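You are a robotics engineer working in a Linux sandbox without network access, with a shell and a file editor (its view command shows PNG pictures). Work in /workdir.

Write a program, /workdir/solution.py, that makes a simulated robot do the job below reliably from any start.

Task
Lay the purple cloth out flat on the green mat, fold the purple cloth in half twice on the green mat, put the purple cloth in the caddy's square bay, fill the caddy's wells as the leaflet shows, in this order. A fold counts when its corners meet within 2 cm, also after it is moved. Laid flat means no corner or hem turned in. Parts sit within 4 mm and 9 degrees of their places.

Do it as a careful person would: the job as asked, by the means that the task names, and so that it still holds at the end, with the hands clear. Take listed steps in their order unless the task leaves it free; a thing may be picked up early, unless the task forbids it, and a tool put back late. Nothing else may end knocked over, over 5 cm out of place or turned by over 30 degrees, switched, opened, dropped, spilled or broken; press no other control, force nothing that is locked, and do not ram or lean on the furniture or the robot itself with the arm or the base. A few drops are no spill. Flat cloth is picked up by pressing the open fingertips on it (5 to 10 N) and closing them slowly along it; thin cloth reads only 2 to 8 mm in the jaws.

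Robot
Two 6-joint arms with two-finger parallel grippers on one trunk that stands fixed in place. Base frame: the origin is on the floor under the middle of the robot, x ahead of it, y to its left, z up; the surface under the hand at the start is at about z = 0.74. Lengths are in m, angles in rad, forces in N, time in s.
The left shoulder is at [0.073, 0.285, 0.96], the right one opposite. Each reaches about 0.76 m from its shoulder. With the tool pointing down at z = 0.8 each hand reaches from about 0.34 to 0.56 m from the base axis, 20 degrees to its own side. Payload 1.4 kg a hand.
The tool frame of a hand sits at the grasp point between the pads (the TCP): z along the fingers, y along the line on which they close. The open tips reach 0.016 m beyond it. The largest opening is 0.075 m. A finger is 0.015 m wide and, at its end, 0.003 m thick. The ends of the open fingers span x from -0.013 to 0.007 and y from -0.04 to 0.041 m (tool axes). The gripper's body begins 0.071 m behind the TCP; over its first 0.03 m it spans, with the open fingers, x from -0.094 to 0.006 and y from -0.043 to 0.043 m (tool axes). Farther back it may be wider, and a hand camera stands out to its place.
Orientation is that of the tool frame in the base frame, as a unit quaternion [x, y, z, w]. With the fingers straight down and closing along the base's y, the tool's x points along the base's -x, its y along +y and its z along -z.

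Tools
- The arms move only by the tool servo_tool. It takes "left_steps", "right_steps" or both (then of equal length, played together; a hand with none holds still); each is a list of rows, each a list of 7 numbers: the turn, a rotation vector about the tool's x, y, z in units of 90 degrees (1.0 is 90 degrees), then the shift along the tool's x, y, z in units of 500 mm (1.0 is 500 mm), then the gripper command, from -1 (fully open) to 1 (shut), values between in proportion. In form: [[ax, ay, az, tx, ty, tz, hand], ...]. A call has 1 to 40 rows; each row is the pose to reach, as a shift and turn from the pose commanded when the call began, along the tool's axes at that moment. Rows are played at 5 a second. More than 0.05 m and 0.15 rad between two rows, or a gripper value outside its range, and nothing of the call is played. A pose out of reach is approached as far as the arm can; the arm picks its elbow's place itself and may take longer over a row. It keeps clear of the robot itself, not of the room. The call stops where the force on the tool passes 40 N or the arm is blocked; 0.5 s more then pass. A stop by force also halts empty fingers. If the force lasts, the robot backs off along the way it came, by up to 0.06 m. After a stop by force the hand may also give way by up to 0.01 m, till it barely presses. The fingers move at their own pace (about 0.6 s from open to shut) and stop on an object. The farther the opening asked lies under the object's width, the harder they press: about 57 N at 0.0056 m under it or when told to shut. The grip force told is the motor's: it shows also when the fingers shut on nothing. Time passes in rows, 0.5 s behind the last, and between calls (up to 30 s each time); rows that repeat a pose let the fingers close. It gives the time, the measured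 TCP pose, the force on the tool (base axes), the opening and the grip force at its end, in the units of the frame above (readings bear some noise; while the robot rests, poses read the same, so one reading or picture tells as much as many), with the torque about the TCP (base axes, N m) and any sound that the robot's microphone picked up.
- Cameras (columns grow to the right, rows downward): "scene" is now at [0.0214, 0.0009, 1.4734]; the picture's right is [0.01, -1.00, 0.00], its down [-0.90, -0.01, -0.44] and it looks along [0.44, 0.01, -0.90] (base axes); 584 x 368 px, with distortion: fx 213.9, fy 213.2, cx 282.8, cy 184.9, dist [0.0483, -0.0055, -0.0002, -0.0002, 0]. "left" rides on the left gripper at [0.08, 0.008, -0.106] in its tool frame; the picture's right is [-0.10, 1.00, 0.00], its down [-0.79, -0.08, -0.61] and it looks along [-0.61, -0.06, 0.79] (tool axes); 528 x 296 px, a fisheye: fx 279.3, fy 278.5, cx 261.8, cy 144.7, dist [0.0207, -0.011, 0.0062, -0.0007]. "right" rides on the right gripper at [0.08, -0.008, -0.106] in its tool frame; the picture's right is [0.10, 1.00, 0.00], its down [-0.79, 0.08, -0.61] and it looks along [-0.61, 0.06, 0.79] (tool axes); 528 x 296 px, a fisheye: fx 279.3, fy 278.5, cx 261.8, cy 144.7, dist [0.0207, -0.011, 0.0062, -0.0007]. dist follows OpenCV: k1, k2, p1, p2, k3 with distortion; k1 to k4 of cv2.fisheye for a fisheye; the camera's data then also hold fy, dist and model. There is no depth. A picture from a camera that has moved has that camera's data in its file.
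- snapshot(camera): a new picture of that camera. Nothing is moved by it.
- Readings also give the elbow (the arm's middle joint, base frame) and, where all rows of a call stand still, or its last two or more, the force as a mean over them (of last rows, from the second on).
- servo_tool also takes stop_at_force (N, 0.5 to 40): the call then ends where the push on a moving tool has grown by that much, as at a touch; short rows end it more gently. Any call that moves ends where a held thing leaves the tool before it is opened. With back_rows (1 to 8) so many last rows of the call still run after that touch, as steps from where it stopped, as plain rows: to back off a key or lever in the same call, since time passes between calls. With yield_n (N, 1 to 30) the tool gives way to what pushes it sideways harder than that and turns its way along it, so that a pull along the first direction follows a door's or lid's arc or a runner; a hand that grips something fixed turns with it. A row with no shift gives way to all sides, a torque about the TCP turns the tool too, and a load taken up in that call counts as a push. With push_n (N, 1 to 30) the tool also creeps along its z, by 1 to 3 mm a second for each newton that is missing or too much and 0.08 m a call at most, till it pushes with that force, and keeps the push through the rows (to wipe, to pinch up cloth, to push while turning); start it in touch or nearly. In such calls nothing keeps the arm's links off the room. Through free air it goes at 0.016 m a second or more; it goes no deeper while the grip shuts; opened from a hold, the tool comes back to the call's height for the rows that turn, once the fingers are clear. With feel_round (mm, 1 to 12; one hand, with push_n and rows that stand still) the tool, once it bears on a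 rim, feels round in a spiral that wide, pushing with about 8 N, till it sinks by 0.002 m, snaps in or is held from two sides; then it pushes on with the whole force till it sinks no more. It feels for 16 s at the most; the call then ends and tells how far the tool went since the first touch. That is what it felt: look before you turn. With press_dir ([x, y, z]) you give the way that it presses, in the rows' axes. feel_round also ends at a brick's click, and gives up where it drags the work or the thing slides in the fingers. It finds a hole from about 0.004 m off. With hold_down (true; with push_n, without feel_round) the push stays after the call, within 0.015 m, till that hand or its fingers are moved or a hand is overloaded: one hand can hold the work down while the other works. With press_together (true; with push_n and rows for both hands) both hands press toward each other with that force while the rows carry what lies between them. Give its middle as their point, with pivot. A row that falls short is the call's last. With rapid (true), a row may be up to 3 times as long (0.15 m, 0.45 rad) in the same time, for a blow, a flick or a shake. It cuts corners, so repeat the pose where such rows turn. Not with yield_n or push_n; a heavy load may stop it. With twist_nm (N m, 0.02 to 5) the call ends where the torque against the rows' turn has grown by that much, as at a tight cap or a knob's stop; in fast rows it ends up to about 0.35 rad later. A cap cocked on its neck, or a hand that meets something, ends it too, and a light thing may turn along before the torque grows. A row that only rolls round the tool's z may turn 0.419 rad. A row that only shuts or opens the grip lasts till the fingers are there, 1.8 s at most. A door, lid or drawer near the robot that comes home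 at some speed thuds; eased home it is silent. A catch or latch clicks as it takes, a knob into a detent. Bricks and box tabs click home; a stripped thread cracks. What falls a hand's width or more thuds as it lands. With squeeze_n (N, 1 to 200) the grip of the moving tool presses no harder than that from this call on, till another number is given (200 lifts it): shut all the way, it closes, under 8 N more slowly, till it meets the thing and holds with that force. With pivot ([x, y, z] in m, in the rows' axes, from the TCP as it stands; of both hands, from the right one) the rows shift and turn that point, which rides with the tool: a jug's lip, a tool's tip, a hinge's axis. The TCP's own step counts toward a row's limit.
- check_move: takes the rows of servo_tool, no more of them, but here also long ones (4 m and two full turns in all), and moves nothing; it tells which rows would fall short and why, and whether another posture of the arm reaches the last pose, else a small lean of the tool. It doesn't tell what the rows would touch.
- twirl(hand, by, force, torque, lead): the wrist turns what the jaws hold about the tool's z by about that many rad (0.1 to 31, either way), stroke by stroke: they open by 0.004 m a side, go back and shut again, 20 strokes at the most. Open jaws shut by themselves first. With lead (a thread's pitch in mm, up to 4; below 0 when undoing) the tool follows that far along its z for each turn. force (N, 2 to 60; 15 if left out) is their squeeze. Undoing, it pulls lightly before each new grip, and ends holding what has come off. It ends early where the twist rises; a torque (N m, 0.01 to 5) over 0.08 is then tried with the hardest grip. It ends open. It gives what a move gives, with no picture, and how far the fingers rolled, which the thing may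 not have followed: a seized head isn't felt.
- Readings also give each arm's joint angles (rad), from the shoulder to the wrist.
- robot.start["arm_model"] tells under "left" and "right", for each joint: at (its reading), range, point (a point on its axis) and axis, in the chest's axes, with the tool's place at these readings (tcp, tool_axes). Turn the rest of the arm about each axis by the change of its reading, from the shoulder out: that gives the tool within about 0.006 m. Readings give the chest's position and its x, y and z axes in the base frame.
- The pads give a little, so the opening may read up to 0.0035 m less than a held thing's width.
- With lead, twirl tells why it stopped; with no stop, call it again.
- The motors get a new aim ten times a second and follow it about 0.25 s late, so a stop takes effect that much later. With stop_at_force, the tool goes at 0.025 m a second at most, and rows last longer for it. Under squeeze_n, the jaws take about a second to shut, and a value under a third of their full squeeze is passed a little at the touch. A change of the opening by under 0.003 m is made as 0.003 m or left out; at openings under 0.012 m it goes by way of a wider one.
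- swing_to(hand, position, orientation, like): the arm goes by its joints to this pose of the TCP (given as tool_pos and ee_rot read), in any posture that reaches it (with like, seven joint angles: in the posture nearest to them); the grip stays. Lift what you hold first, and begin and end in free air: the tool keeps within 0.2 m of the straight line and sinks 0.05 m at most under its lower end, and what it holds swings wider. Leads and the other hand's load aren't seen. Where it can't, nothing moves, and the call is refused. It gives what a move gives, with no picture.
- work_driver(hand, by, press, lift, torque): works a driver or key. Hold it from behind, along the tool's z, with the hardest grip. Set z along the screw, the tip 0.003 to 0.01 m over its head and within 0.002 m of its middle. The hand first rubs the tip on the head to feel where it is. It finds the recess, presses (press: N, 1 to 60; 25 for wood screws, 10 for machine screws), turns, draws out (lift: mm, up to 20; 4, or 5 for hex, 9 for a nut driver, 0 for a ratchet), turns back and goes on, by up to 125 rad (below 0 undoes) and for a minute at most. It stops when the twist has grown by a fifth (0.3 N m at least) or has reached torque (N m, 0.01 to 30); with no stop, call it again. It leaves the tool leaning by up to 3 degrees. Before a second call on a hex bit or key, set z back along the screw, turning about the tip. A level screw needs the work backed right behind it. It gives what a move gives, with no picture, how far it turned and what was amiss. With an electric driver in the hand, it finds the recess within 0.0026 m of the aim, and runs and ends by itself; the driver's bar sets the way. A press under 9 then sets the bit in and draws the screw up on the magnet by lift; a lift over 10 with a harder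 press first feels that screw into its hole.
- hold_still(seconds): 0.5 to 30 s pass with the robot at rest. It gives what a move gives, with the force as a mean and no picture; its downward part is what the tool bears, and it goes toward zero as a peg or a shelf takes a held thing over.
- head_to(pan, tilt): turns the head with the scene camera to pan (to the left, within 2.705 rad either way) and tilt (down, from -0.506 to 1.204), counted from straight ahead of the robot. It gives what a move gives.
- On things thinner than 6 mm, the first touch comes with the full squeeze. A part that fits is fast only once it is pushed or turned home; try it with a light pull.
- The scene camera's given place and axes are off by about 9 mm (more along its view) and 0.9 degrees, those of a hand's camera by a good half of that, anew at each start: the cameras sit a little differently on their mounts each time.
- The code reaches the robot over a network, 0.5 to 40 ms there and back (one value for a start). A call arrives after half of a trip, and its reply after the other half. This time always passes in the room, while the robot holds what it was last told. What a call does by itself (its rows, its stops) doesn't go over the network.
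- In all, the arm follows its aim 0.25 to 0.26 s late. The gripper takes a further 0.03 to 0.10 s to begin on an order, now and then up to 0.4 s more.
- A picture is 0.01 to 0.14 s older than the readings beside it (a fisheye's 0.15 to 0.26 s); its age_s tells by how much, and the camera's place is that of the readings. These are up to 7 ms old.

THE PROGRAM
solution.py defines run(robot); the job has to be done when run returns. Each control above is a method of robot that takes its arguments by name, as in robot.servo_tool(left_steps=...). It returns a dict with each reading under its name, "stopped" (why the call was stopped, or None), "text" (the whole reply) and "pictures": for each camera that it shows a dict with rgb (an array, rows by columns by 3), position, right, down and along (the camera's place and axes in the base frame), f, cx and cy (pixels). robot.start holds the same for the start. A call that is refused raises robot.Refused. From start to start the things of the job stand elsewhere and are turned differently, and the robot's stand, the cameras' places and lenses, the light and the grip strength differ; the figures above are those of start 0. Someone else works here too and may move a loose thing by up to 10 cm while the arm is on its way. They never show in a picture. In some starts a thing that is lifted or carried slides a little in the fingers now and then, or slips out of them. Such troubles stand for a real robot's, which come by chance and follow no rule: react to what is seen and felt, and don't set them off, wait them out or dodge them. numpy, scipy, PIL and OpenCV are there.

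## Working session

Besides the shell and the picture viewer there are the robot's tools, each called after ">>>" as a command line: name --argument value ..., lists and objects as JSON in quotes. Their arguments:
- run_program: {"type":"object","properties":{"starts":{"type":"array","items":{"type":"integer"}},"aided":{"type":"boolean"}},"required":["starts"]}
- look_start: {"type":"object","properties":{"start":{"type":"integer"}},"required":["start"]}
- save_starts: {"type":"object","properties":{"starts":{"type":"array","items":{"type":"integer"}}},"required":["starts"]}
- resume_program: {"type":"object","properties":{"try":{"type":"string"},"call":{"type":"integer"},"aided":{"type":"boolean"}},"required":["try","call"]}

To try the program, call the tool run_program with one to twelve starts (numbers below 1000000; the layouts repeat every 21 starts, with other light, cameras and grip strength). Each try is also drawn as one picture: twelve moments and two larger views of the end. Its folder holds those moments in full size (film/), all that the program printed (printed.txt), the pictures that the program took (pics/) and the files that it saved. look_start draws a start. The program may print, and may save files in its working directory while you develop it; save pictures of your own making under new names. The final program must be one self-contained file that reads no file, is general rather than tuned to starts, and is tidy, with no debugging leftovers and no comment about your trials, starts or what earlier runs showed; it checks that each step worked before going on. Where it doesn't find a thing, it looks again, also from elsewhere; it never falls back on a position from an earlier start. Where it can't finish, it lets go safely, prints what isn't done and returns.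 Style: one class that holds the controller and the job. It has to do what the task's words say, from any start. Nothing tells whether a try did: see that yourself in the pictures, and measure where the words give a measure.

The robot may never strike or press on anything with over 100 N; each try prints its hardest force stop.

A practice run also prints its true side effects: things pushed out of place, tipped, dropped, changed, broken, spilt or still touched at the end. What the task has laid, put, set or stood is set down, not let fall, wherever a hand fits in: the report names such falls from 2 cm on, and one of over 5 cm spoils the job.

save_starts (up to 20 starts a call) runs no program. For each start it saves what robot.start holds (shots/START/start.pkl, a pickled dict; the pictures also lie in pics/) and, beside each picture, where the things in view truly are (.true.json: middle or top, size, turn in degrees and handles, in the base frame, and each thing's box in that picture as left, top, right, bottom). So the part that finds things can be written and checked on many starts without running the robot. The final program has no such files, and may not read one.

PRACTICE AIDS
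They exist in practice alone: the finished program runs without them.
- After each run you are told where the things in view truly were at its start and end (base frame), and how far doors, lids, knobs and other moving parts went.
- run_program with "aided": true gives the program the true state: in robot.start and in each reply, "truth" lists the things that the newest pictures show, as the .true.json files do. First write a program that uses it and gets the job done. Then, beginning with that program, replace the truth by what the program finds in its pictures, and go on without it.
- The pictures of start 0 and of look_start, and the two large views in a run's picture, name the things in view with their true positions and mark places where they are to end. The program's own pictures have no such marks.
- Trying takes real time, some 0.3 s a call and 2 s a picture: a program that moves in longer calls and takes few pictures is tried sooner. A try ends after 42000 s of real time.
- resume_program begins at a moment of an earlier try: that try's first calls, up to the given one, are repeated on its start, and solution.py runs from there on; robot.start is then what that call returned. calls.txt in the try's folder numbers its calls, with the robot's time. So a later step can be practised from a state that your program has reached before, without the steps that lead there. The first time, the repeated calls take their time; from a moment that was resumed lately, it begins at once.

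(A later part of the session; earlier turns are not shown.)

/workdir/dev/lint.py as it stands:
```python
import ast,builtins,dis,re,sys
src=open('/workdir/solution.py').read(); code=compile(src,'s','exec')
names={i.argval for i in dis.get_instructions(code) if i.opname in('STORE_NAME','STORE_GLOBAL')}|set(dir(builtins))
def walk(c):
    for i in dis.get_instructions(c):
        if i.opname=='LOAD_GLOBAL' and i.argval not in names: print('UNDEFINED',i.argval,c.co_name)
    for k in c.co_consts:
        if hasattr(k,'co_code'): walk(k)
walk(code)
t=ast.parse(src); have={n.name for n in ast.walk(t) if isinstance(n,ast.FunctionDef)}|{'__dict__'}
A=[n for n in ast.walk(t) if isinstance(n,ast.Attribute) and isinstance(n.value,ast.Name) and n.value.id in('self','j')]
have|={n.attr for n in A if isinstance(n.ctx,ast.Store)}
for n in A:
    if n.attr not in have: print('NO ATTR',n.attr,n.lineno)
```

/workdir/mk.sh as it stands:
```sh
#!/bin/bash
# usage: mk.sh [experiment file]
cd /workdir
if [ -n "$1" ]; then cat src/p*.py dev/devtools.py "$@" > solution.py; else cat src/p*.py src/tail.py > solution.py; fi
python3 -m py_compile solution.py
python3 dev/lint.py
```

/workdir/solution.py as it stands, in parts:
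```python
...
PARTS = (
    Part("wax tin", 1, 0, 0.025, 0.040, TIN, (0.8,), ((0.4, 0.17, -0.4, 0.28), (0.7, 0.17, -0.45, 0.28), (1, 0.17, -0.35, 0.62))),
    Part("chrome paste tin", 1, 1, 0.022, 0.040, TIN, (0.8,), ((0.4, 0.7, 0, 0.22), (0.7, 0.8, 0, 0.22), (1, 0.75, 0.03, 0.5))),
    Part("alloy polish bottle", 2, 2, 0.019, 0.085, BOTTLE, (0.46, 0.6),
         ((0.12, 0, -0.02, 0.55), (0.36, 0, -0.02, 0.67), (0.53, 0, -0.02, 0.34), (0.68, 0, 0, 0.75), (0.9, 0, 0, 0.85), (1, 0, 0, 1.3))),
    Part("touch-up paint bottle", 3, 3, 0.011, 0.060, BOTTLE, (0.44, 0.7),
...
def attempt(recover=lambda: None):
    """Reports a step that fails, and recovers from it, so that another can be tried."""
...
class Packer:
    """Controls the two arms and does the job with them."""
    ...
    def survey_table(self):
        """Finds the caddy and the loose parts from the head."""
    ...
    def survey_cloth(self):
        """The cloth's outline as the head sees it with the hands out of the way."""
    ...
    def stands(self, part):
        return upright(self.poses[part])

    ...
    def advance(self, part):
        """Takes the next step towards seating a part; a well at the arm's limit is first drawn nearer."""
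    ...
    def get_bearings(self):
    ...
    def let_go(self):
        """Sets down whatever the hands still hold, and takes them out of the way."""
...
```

>>> run_program --starts '[1075,828,830,840]' --aided true

```text
start 1075: the program ran to its end; ended at 444 s after 231 calls; force stops 0; side effects: none; picture: runs/246_start1075/film.png
truly, at the start (base frame, m): purple cloth middle [0.485, 0.067, 0.749], its own corners [[0.561, -0.01, 0.762], [0.322, 0.151, 0.766], [0.375, 0.129, 0.748], [0.656, 0.061, 0.743]], 43% lying open; green mat top [0.604, 0.336, 0.741], turned -104.0 degrees; caddy's square bay top [0.519, -0.136, 0.745], turned -104.0 degrees; wax tin middle [0.35, -0.135, 0.76], turned 37.0 degrees; chrome paste tin middle [0.296, -0.302, 0.76], turned -45.0 degrees; alloy polish bottle middle [0.336, -0.237, 0.782], turned -118.0 degrees; touch-up paint bottle middle [0.283, -0.121, 0.77], turned 80.0 degrees; visor spray bottle middle [0.225, -0.309, 0.785], turned 80.0 degrees; saddle soap bottle middle [0.289, -0.025, 0.78], turned -131.0 degrees; spoke brush middle [0.202, -0.25, 0.777], turned 137.0 degrees; caddy middle [0.504, -0.195, 0.755], turned -104.0 degrees; polishing kit leaflet middle [0.752, -0.222, 0.873], turned -105.0 degrees
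truly, at the end (base frame, m): purple cloth middle [0.487, 0.071, 0.749], its own corners [[0.559, -0.009, 0.762], [0.332, 0.173, 0.766], [0.382, 0.139, 0.749], [0.655, 0.061, 0.743]], 43% lying open; green mat top [0.604, 0.336, 0.741], turned -104.0 degrees; caddy's square bay top [0.519, -0.136, 0.745], turned -104.0 degrees; wax tin middle [0.429, -0.246, 0.765], turned 7.0 degrees; chrome paste tin middle [0.296, -0.302, 0.76], turned -45.0 degrees; alloy polish bottle middle [0.336, -0.237, 0.782], turned -118.0 degrees; touch-up paint bottle middle [0.283, -0.121, 0.77], turned 80.0 degrees; visor spray bottle middle [0.225, -0.309, 0.785], turned 80.0 degrees; saddle soap bottle middle [0.289, -0.025, 0.78], turned -131.0 degrees; spoke brush middle [0.388, 0.096, 0.787], turned -125.0 degrees
spoke brush [ 0.182 -0.254  0.74 ] stands True
Trying again, as the spoke brush did not go into its well.
spoke brush [0.341 0.103 0.753] stands False
Trying again, as the spoke brush slipped out of the fingers.
spoke brush [0.334 0.092 0.753] stands False
spoke brush [0.347 0.125 0.753] stands False
spoke brush seated False
wax tin [ 0.33  -0.138  0.74 ] stands True
Trying again, as the wax tin did not go into its well.
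wax tin [0.307 0.053 0.74 ] stands True
wax tin seated True

start 828: the program ran to its end; ended at 421 s after 224 calls; force stops 0; side effects: none; picture: runs/246_start828/film.png
truly, at the start (base frame, m): purple cloth middle [0.444, 0.077, 0.749], its own corners [[0.552, 0.077, 0.762], [0.27, 0.02, 0.766], [0.322, 0.042, 0.748], [0.568, 0.195, 0.743]], 43% lying open; green mat top [0.335, 0.351, 0.741], turned -58.0 degrees; caddy's square bay top [0.612, -0.041, 0.745], turned -58.0 degrees; wax tin middle [0.456, -0.142, 0.76], turned 160.0 degrees; chrome paste tin middle [0.543, -0.28, 0.76], turned -63.0 degrees; alloy polish bottle middle [0.486, -0.214, 0.782], turned 154.0 degrees; touch-up paint bottle middle [0.546, -0.206, 0.77], turned -146.0 degrees; visor spray bottle middle [0.487, -0.337, 0.785], turned -43.0 degrees; saddle soap bottle middle [0.374, -0.101, 0.78], turned -163.0 degrees; spoke brush middle [0.415, -0.217, 0.777], turned 168.0 degrees
truly, at the end (base frame, m): purple cloth middle [0.445, 0.078, 0.749], its own corners [[0.551, 0.075, 0.762], [0.271, 0.03, 0.765], [0.326, 0.043, 0.746], [0.569, 0.194, 0.743]], 42% lying open; green mat top [0.335, 0.351, 0.741], turned -58.0 degrees; caddy's square bay top [0.612, -0.041, 0.745], turned -58.0 degrees; wax tin middle [0.628, -0.179, 0.765], turned 168.0 degrees; chrome paste tin middle [0.543, -0.28, 0.76], turned -63.0 degrees; alloy polish bottle middle [0.486, -0.214, 0.782], turned 154.0 degrees; touch-up paint bottle middle [0.546, -0.206, 0.77], turned -146.0 degrees; visor spray bottle middle [0.487, -0.337, 0.785], turned -43.0 degrees; saddle soap bottle middle [0.374, -0.101, 0.78], turned -163.0 degrees; spoke brush middle [0.332, 0.01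, 0.76], turned 37.0 degrees; orange t-shirt middle [0.009, 0.606, 0.778], its own corners (two of the hem, then the upper outer ends) [[-0.053, 0.567, 0.741], [0.0, 0.616, 0.741], [0.105, 0.553, 0.741], [-0.077, 0.651, 0.741]], the middle of its top edge [0.082, 0.638, 0.747], 19% lying open; folded yellow t-shirt middle [0.201, 0.736, 0.771], turned -57.0 degrees; folded blue t-shirt middle [0.215, 0.735, 0.75], turned -60.0 degrees
spoke brush [ 0.425 -0.221  0.74 ] stands True
Trying again, as the spoke brush did not go into its well.
spoke brush [0.34  0.01  0.753] stands False
spoke brush [0.367 0.027 0.753] stands False
spoke brush [0.37  0.012 0.753] stands False
spoke brush seated False
wax tin [ 0.466 -0.144  0.74 ] stands True
Trying again, as the wax tin did not go into its well.
wax tin [0.28  0.112 0.74 ] stands True
wax tin seated True

start 830: the program ran to its end; ended at 349 s after 203 calls; force stops 0; side effects: none; picture: runs/246_start830/film.png
truly, at the start (base frame, m): purple cloth middle [0.531, -0.209, 0.749], its own corners [[0.628, -0.255, 0.762], [0.349, -0.187, 0.766], [0.405, -0.189, 0.748], [0.693, -0.155, 0.743]], 43% lying open; green mat top [0.549, 0.085, 0.741], turned -83.0 degrees; caddy's square bay top [0.633, -0.387, 0.745], turned -83.0 degrees; wax tin middle [0.412, -0.489, 0.76], turned 68.0 degrees; chrome paste tin middle [0.462, -0.358, 0.76], turned -9.0 degrees; alloy polish bottle middle [0.499, -0.573, 0.782], turned 27.0 degrees; touch-up paint bottle middle [0.444, -0.639, 0.77], turned 32.0 degrees; visor spray bottle middle [0.435, -0.583, 0.785], turned -165.0 degrees; saddle soap bottle middle [0.396, -0.343, 0.78], turned -105.0 degrees; spoke brush middle [0.495, -0.501, 0.777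], turned 171.0 degrees
truly, at the end (base frame, m): purple cloth middle [0.532, -0.208, 0.749], its own corners [[0.628, -0.255, 0.762], [0.351, -0.172, 0.766], [0.41, -0.186, 0.748], [0.693, -0.155, 0.743]], 43% lying open; green mat top [0.549, 0.085, 0.741], turned -83.0 degrees; caddy's square bay top [0.632, -0.387, 0.745], turned -84.0 degrees; wax tin middle [0.586, -0.519, 0.765], turned 81.0 degrees; chrome paste tin middle [0.462, -0.358, 0.76], turned -9.0 degrees; alloy polish bottle middle [0.499, -0.573, 0.782], turned 27.0 degrees; touch-up paint bottle middle [0.444, -0.639, 0.77], turned 32.0 degrees; visor spray bottle middle [0.435, -0.583, 0.785], turned -165.0 degrees; saddle soap bottle middle [0.396, -0.343, 0.78], turned -105.0 degrees; spoke brush middle [0.625, -0.575, 0.782], turned -112.0 degrees; orange t-shirt middle [0.361, 0.454, 0.778], its own corners (two of the hem, then the upper outer ends) [[0.289, 0.446, 0.741], [0.358, 0.467, 0.741], [0.426, 0.366, 0.741], [0.302, 0.531, 0.741]], the middle of its top edge [0.441, 0.453, 0.747], 19% lying open
spoke brush [ 0.499 -0.495  0.74 ] stands True
Trying again, as the spoke brush did not go into its well.
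spoke brush [ 0.43  -0.216  0.753] stands False
spoke brush [ 0.405 -0.131  0.74 ] stands True
spoke brush seated True
wax tin [ 0.413 -0.484  0.74 ] stands True
Trying again, as the wax tin did not go into its well.
wax tin [ 0.445 -0.211  0.74 ] stands True
wax tin seated True

start 840: the program ran to its end; ended at 301 s after 178 calls; force stops 0; side effects: none; picture: runs/246_start840/film.png
truly, at the start (base frame, m): purple cloth middle [0.394, -0.103, 0.749], its own corners [[0.497, -0.137, 0.762], [0.211, -0.103, 0.766], [0.267, -0.099, 0.748], [0.549, -0.03, 0.743]], 43% lying open; green mat top [0.376, 0.191, 0.741], turned -77.0 degrees; caddy's square bay top [0.517, -0.268, 0.745], turned -77.0 degrees; wax tin middle [0.315, -0.39, 0.76], turned 96.0 degrees; chrome paste tin middle [0.383, -0.455, 0.76], turned -109.0 degrees; alloy polish bottle middle [0.378, -0.337, 0.782], turned -143.0 degrees; touch-up paint bottle middle [0.245, -0.412, 0.77], turned -130.0 degrees; visor spray bottle middle [0.303, -0.475, 0.785], turned 6.0 degrees; saddle soap bottle middle [0.279, -0.33, 0.78], turned 141.0 degrees; spoke brush middle [0.24, -0.201, 0.777], turned -31.0 degrees
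truly, at the end (base frame, m): purple cloth middle [0.395, -0.103, 0.749], its own corners [[0.497, -0.138, 0.762], [0.214, -0.089, 0.766], [0.271, -0.095, 0.748], [0.549, -0.03, 0.743]], 43% lying open; green mat top [0.376, 0.191, 0.741], turned -77.0 degrees; caddy's square bay top [0.517, -0.268, 0.745], turned -77.0 degrees; wax tin middle [0.487, -0.406, 0.765], turned 117.0 degrees; chrome paste tin middle [0.383, -0.455, 0.76], turned -109.0 degrees; alloy polish bottle middle [0.378, -0.337, 0.782], turned -143.0 degrees; touch-up paint bottle middle [0.245, -0.412, 0.77], turned -130.0 degrees; visor spray bottle middle [0.303, -0.475, 0.785], turned 6.0 degrees; saddle soap bottle middle [0.279, -0.33, 0.78], turned 141.0 degrees; spoke brush middle [0.534, -0.455, 0.782], turned -124.0 degrees; orange t-shirt middle [0.146, 0.535, 0.778], its own corners (two of the hem, then the upper outer ends) [[0.075, 0.517, 0.741], [0.141, 0.547, 0.741], [0.22, 0.455, 0.741], [0.078, 0.604, 0.741]], the middle of its top edge [0.225, 0.543, 0.747], 19% lying open; folded yellow t-shirt middle [0.369, 0.599, 0.771], turned -75.0 degrees; folded blue t-shirt middle [0.382, 0.594, 0.75], turned -78.0 degrees
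spoke brush [ 0.234 -0.206  0.74 ] stands True
Trying again, as the spoke brush did not go into its well.
spoke brush [ 0.356 -0.055  0.74 ] stands True
spoke brush seated True
wax tin [ 0.306 -0.395  0.74 ] stands True
Trying again, as the wax tin did not go into its well.
wax tin [ 0.333 -0.06   0.765] stands False
wax tin seated True
```

```bash
cd /workdir && cp safe_243.py solution.py
```

```text
(no output)
```

View /workdir/runs/246_start828/film.png

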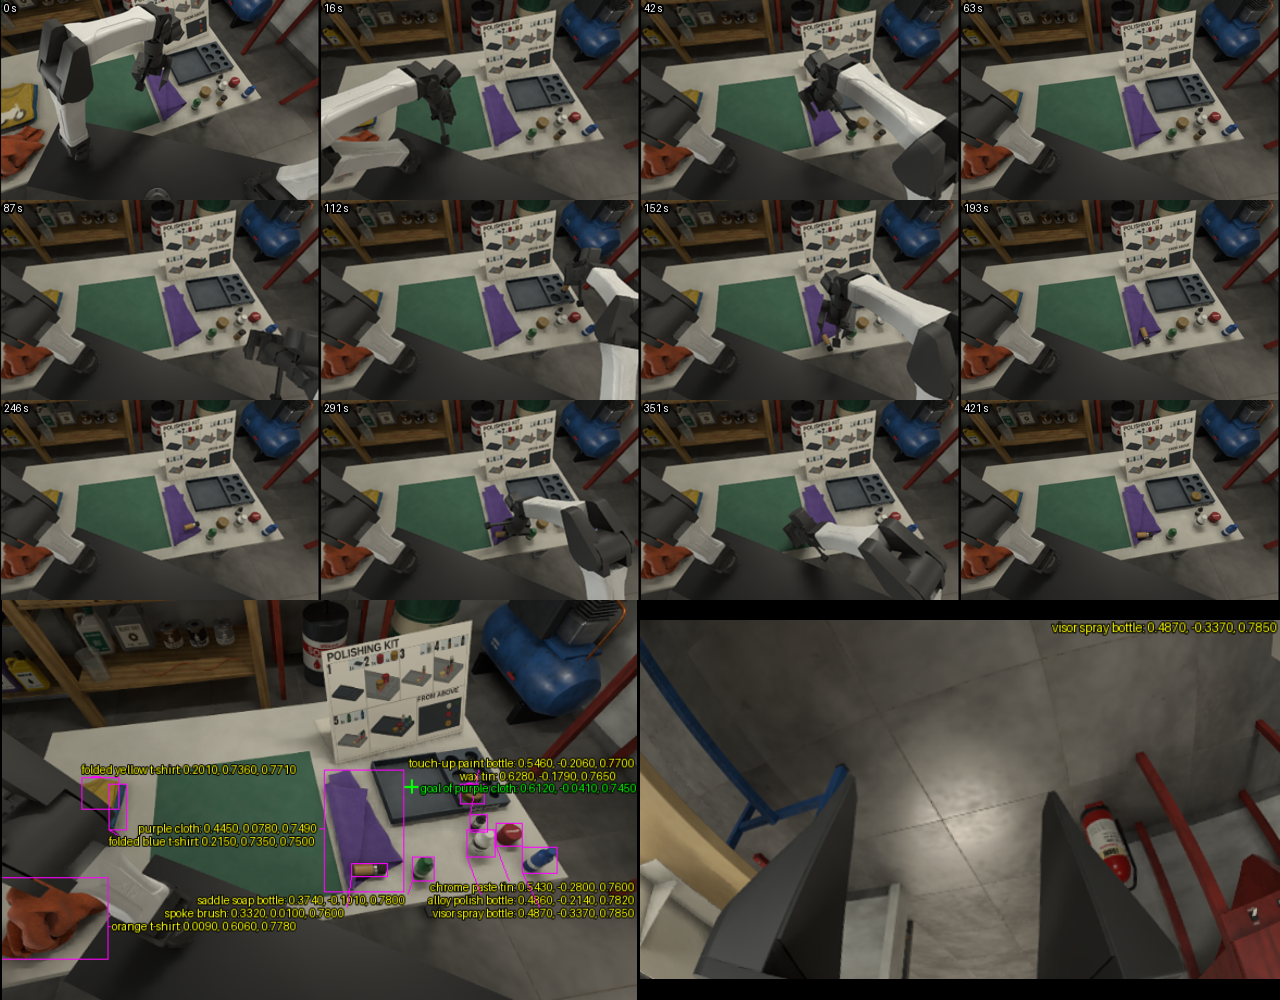

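```bash
cd /workdir && cp cand_246.py solution.py && cat >> solution.py <<'Q'


def run(robot):
    j = Packer(robot); j.get_bearings(); real = Packer.dip_part
    edge = j.survey_cloth().edge[:, :2]; hull = cv2.convexHull(edge.astype(np.float32)); ts = j.table_spots
    def spots(step):
        s = ts(step)
        return s if step < 0.02 else s[[cv2.pointPolygonTest(hull, (float(p[0]), float(p[1])), True) < -0.045 for p in s]]
    j.table_spots = spots
    for part in (PARTS[4],):
        Packer.dip_part = lambda *a: False
        for n in range(3):
            if part in j.seated: break
            j.survey_table(); print(part.name, np.round(j.poses[part][0], 3), 'stands', j.stands(part))
            with attempt(): j.advance(part)
            if any(p is part for p, _ in j.failed_grips): Packer.dip_part = real
        print(part.name, 'seated', part in j.seated)
    j.let_go()
Q
```

```text
(no output)
```

>>> run_program --starts '[1075,828,830]' --aided true

```text
start 1075: the program ran to its end; ended at 236 s after 128 calls; force stops 0; side effects: none; picture: runs/247_start1075/film.png
truly, at the start (base frame, m): purple cloth middle [0.485, 0.067, 0.749], its own corners [[0.561, -0.01, 0.762], [0.322, 0.151, 0.766], [0.375, 0.129, 0.748], [0.656, 0.061, 0.743]], 43% lying open; green mat top [0.604, 0.336, 0.741], turned -104.0 degrees; caddy's square bay top [0.519, -0.136, 0.745], turned -104.0 degrees; wax tin middle [0.35, -0.135, 0.76], turned 37.0 degrees; chrome paste tin middle [0.296, -0.302, 0.76], turned -45.0 degrees; alloy polish bottle middle [0.336, -0.237, 0.782], turned -118.0 degrees; touch-up paint bottle middle [0.283, -0.121, 0.77], turned 80.0 degrees; visor spray bottle middle [0.225, -0.309, 0.785], turned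 80.0 degrees; saddle soap bottle middle [0.289, -0.025, 0.78], turned -131.0 degrees; spoke brush middle [0.202, -0.25, 0.777], turned 137.0 degrees; caddy middle [0.504, -0.195, 0.755], turned -104.0 degrees; polishing kit leaflet middle [0.752, -0.222, 0.873], turned -105.0 degrees
truly, at the end (base frame, m): purple cloth middle [0.485, 0.067, 0.749], its own corners [[0.561, -0.01, 0.762], [0.322, 0.151, 0.766], [0.375, 0.129, 0.748], [0.656, 0.061, 0.743]], 43% lying open; green mat top [0.604, 0.336, 0.741], turned -104.0 degrees; caddy's square bay top [0.519, -0.136, 0.745], turned -104.0 degrees; wax tin middle [0.35, -0.135, 0.76], turned 37.0 degrees; chrome paste tin middle [0.296, -0.302, 0.76], turned -45.0 degrees; alloy polish bottle middle [0.336, -0.237, 0.782], turned -118.0 degrees; touch-up paint bottle middle [0.283, -0.121, 0.77], turned 80.0 degrees; visor spray bottle middle [0.225, -0.309, 0.785], turned 80.0 degrees; saddle soap bottle middle [0.289, -0.025, 0.78], turned -131.0 degrees; spoke brush middle [0.446, -0.311, 0.782], turned 163.0 degrees
spoke brush [ 0.182 -0.254  0.74 ] stands True
Trying again, as the spoke brush is no longer under the hand.
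spoke brush [ 0.182 -0.254  0.74 ] stands True
Trying again, as the spoke brush did not go into its well.
spoke brush [0.277 0.015 0.74 ] stands True
spoke brush seated True

start 828: the program ran to its end; ended at 199 s after 115 calls; force stops 0; side effects: none; picture: runs/247_start828/film.png
truly, at the start (base frame, m): purple cloth middle [0.444, 0.077, 0.749], its own corners [[0.552, 0.077, 0.762], [0.27, 0.02, 0.766], [0.322, 0.042, 0.748], [0.568, 0.195, 0.743]], 43% lying open; green mat top [0.335, 0.351, 0.741], turned -58.0 degrees; caddy's square bay top [0.612, -0.041, 0.745], turned -58.0 degrees; wax tin middle [0.456, -0.142, 0.76], turned 160.0 degrees; chrome paste tin middle [0.543, -0.28, 0.76], turned -63.0 degrees; alloy polish bottle middle [0.486, -0.214, 0.782], turned 154.0 degrees; touch-up paint bottle middle [0.546, -0.206, 0.77], turned -146.0 degrees; visor spray bottle middle [0.487, -0.337, 0.785], turned -43.0 degrees; saddle soap bottle middle [0.374, -0.101, 0.78], turned -163.0 degrees; spoke brush middle [0.415, -0.217, 0.777], turned 168.0 degrees
truly, at the end (base frame, m): purple cloth middle [0.444, 0.077, 0.749], its own corners [[0.552, 0.077, 0.762], [0.27, 0.02, 0.766], [0.322, 0.042, 0.748], [0.568, 0.195, 0.743]], 43% lying open; green mat top [0.335, 0.351, 0.741], turned -58.0 degrees; caddy's square bay top [0.612, -0.041, 0.745], turned -58.0 degrees; wax tin middle [0.456, -0.142, 0.76], turned 160.0 degrees; chrome paste tin middle [0.543, -0.28, 0.76], turned -63.0 degrees; alloy polish bottle middle [0.486, -0.214, 0.782], turned 154.0 degrees; touch-up paint bottle middle [0.546, -0.206, 0.77], turned -146.0 degrees; visor spray bottle middle [0.487, -0.337, 0.785], turned -43.0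 degrees; saddle soap bottle middle [0.374, -0.101, 0.78], turned -163.0 degrees; spoke brush middle [0.686, -0.215, 0.782], turned 173.0 degrees; orange t-shirt middle [0.009, 0.606, 0.778], its own corners (two of the hem, then the upper outer ends) [[-0.053, 0.567, 0.741], [0.0, 0.616, 0.741], [0.105, 0.553, 0.741], [-0.077, 0.651, 0.741]], the middle of its top edge [0.082, 0.638, 0.747], 19% lying open; folded yellow t-shirt middle [0.201, 0.736, 0.771], turned -57.0 degrees; folded blue t-shirt middle [0.215, 0.735, 0.75], turned -60.0 degrees
spoke brush [ 0.425 -0.221  0.74 ] stands True
Trying again, as the spoke brush did not go into its well.
spoke brush [0.294 0.097 0.74 ] stands True
spoke brush seated True

start 830: the program ran to its end; ended at 190 s after 115 calls; force stops 0; side effects: none; picture: runs/247_start830/film.png
truly, at the start (base frame, m): purple cloth middle [0.531, -0.209, 0.749], its own corners [[0.628, -0.255, 0.762], [0.349, -0.187, 0.766], [0.405, -0.189, 0.748], [0.693, -0.155, 0.743]], 43% lying open; green mat top [0.549, 0.085, 0.741], turned -83.0 degrees; caddy's square bay top [0.633, -0.387, 0.745], turned -83.0 degrees; wax tin middle [0.412, -0.489, 0.76], turned 68.0 degrees; chrome paste tin middle [0.462, -0.358, 0.76], turned -9.0 degrees; alloy polish bottle middle [0.499, -0.573, 0.782], turned 27.0 degrees; touch-up paint bottle middle [0.444, -0.639, 0.77], turned 32.0 degrees; visor spray bottle middle [0.435, -0.583, 0.785], turned -165.0 degrees; saddle soap bottle middle [0.396, -0.343, 0.78], turned -105.0 degrees; spoke brush middle [0.495, -0.501, 0.777], turned 171.0 degrees
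truly, at the end (base frame, m): purple cloth middle [0.531, -0.209, 0.749], its own corners [[0.628, -0.255, 0.762], [0.349, -0.187, 0.766], [0.405, -0.189, 0.748], [0.693, -0.155, 0.743]], 43% lying open; green mat top [0.549, 0.085, 0.741], turned -83.0 degrees; caddy's square bay top [0.633, -0.387, 0.745], turned -83.0 degrees; wax tin middle [0.412, -0.489, 0.76], turned 68.0 degrees; chrome paste tin middle [0.462, -0.358, 0.76], turned -9.0 degrees; alloy polish bottle middle [0.499, -0.573, 0.782], turned 27.0 degrees; touch-up paint bottle middle [0.444, -0.639, 0.77], turned 32.0 degrees; visor spray bottle middle [0.435, -0.583, 0.785], turned -165.0 degrees; saddle soap bottle middle [0.396, -0.343, 0.78], turned -105.0 degrees; spoke brush middle [0.626, -0.575, 0.782], turned 160.0 degrees; orange t-shirt middle [0.361, 0.454, 0.778], its own corners (two of the hem, then the upper outer ends) [[0.289, 0.446, 0.741], [0.358, 0.467, 0.741], [0.426, 0.366, 0.741], [0.302, 0.531, 0.741]], the middle of its top edge [0.441, 0.453, 0.747], 19% lying open
spoke brush [ 0.5   -0.499  0.74 ] stands True
Trying again, as the spoke brush did not go into its well.
spoke brush [ 0.404 -0.119  0.74 ] stands True
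spoke brush seated True
```

```bash
cd /workdir && cp safe_243.py solution.py
```

```text
(no output)
```

```bash
cd /workdir && ./mk.sh | tail -3; cmp solution.py cand_246.py && rm -rf src_246 && cp -r src src_246 && tail -5 solution.py
```

```text
            self.let_go()


def run(robot):
    Packer(robot).work()
```

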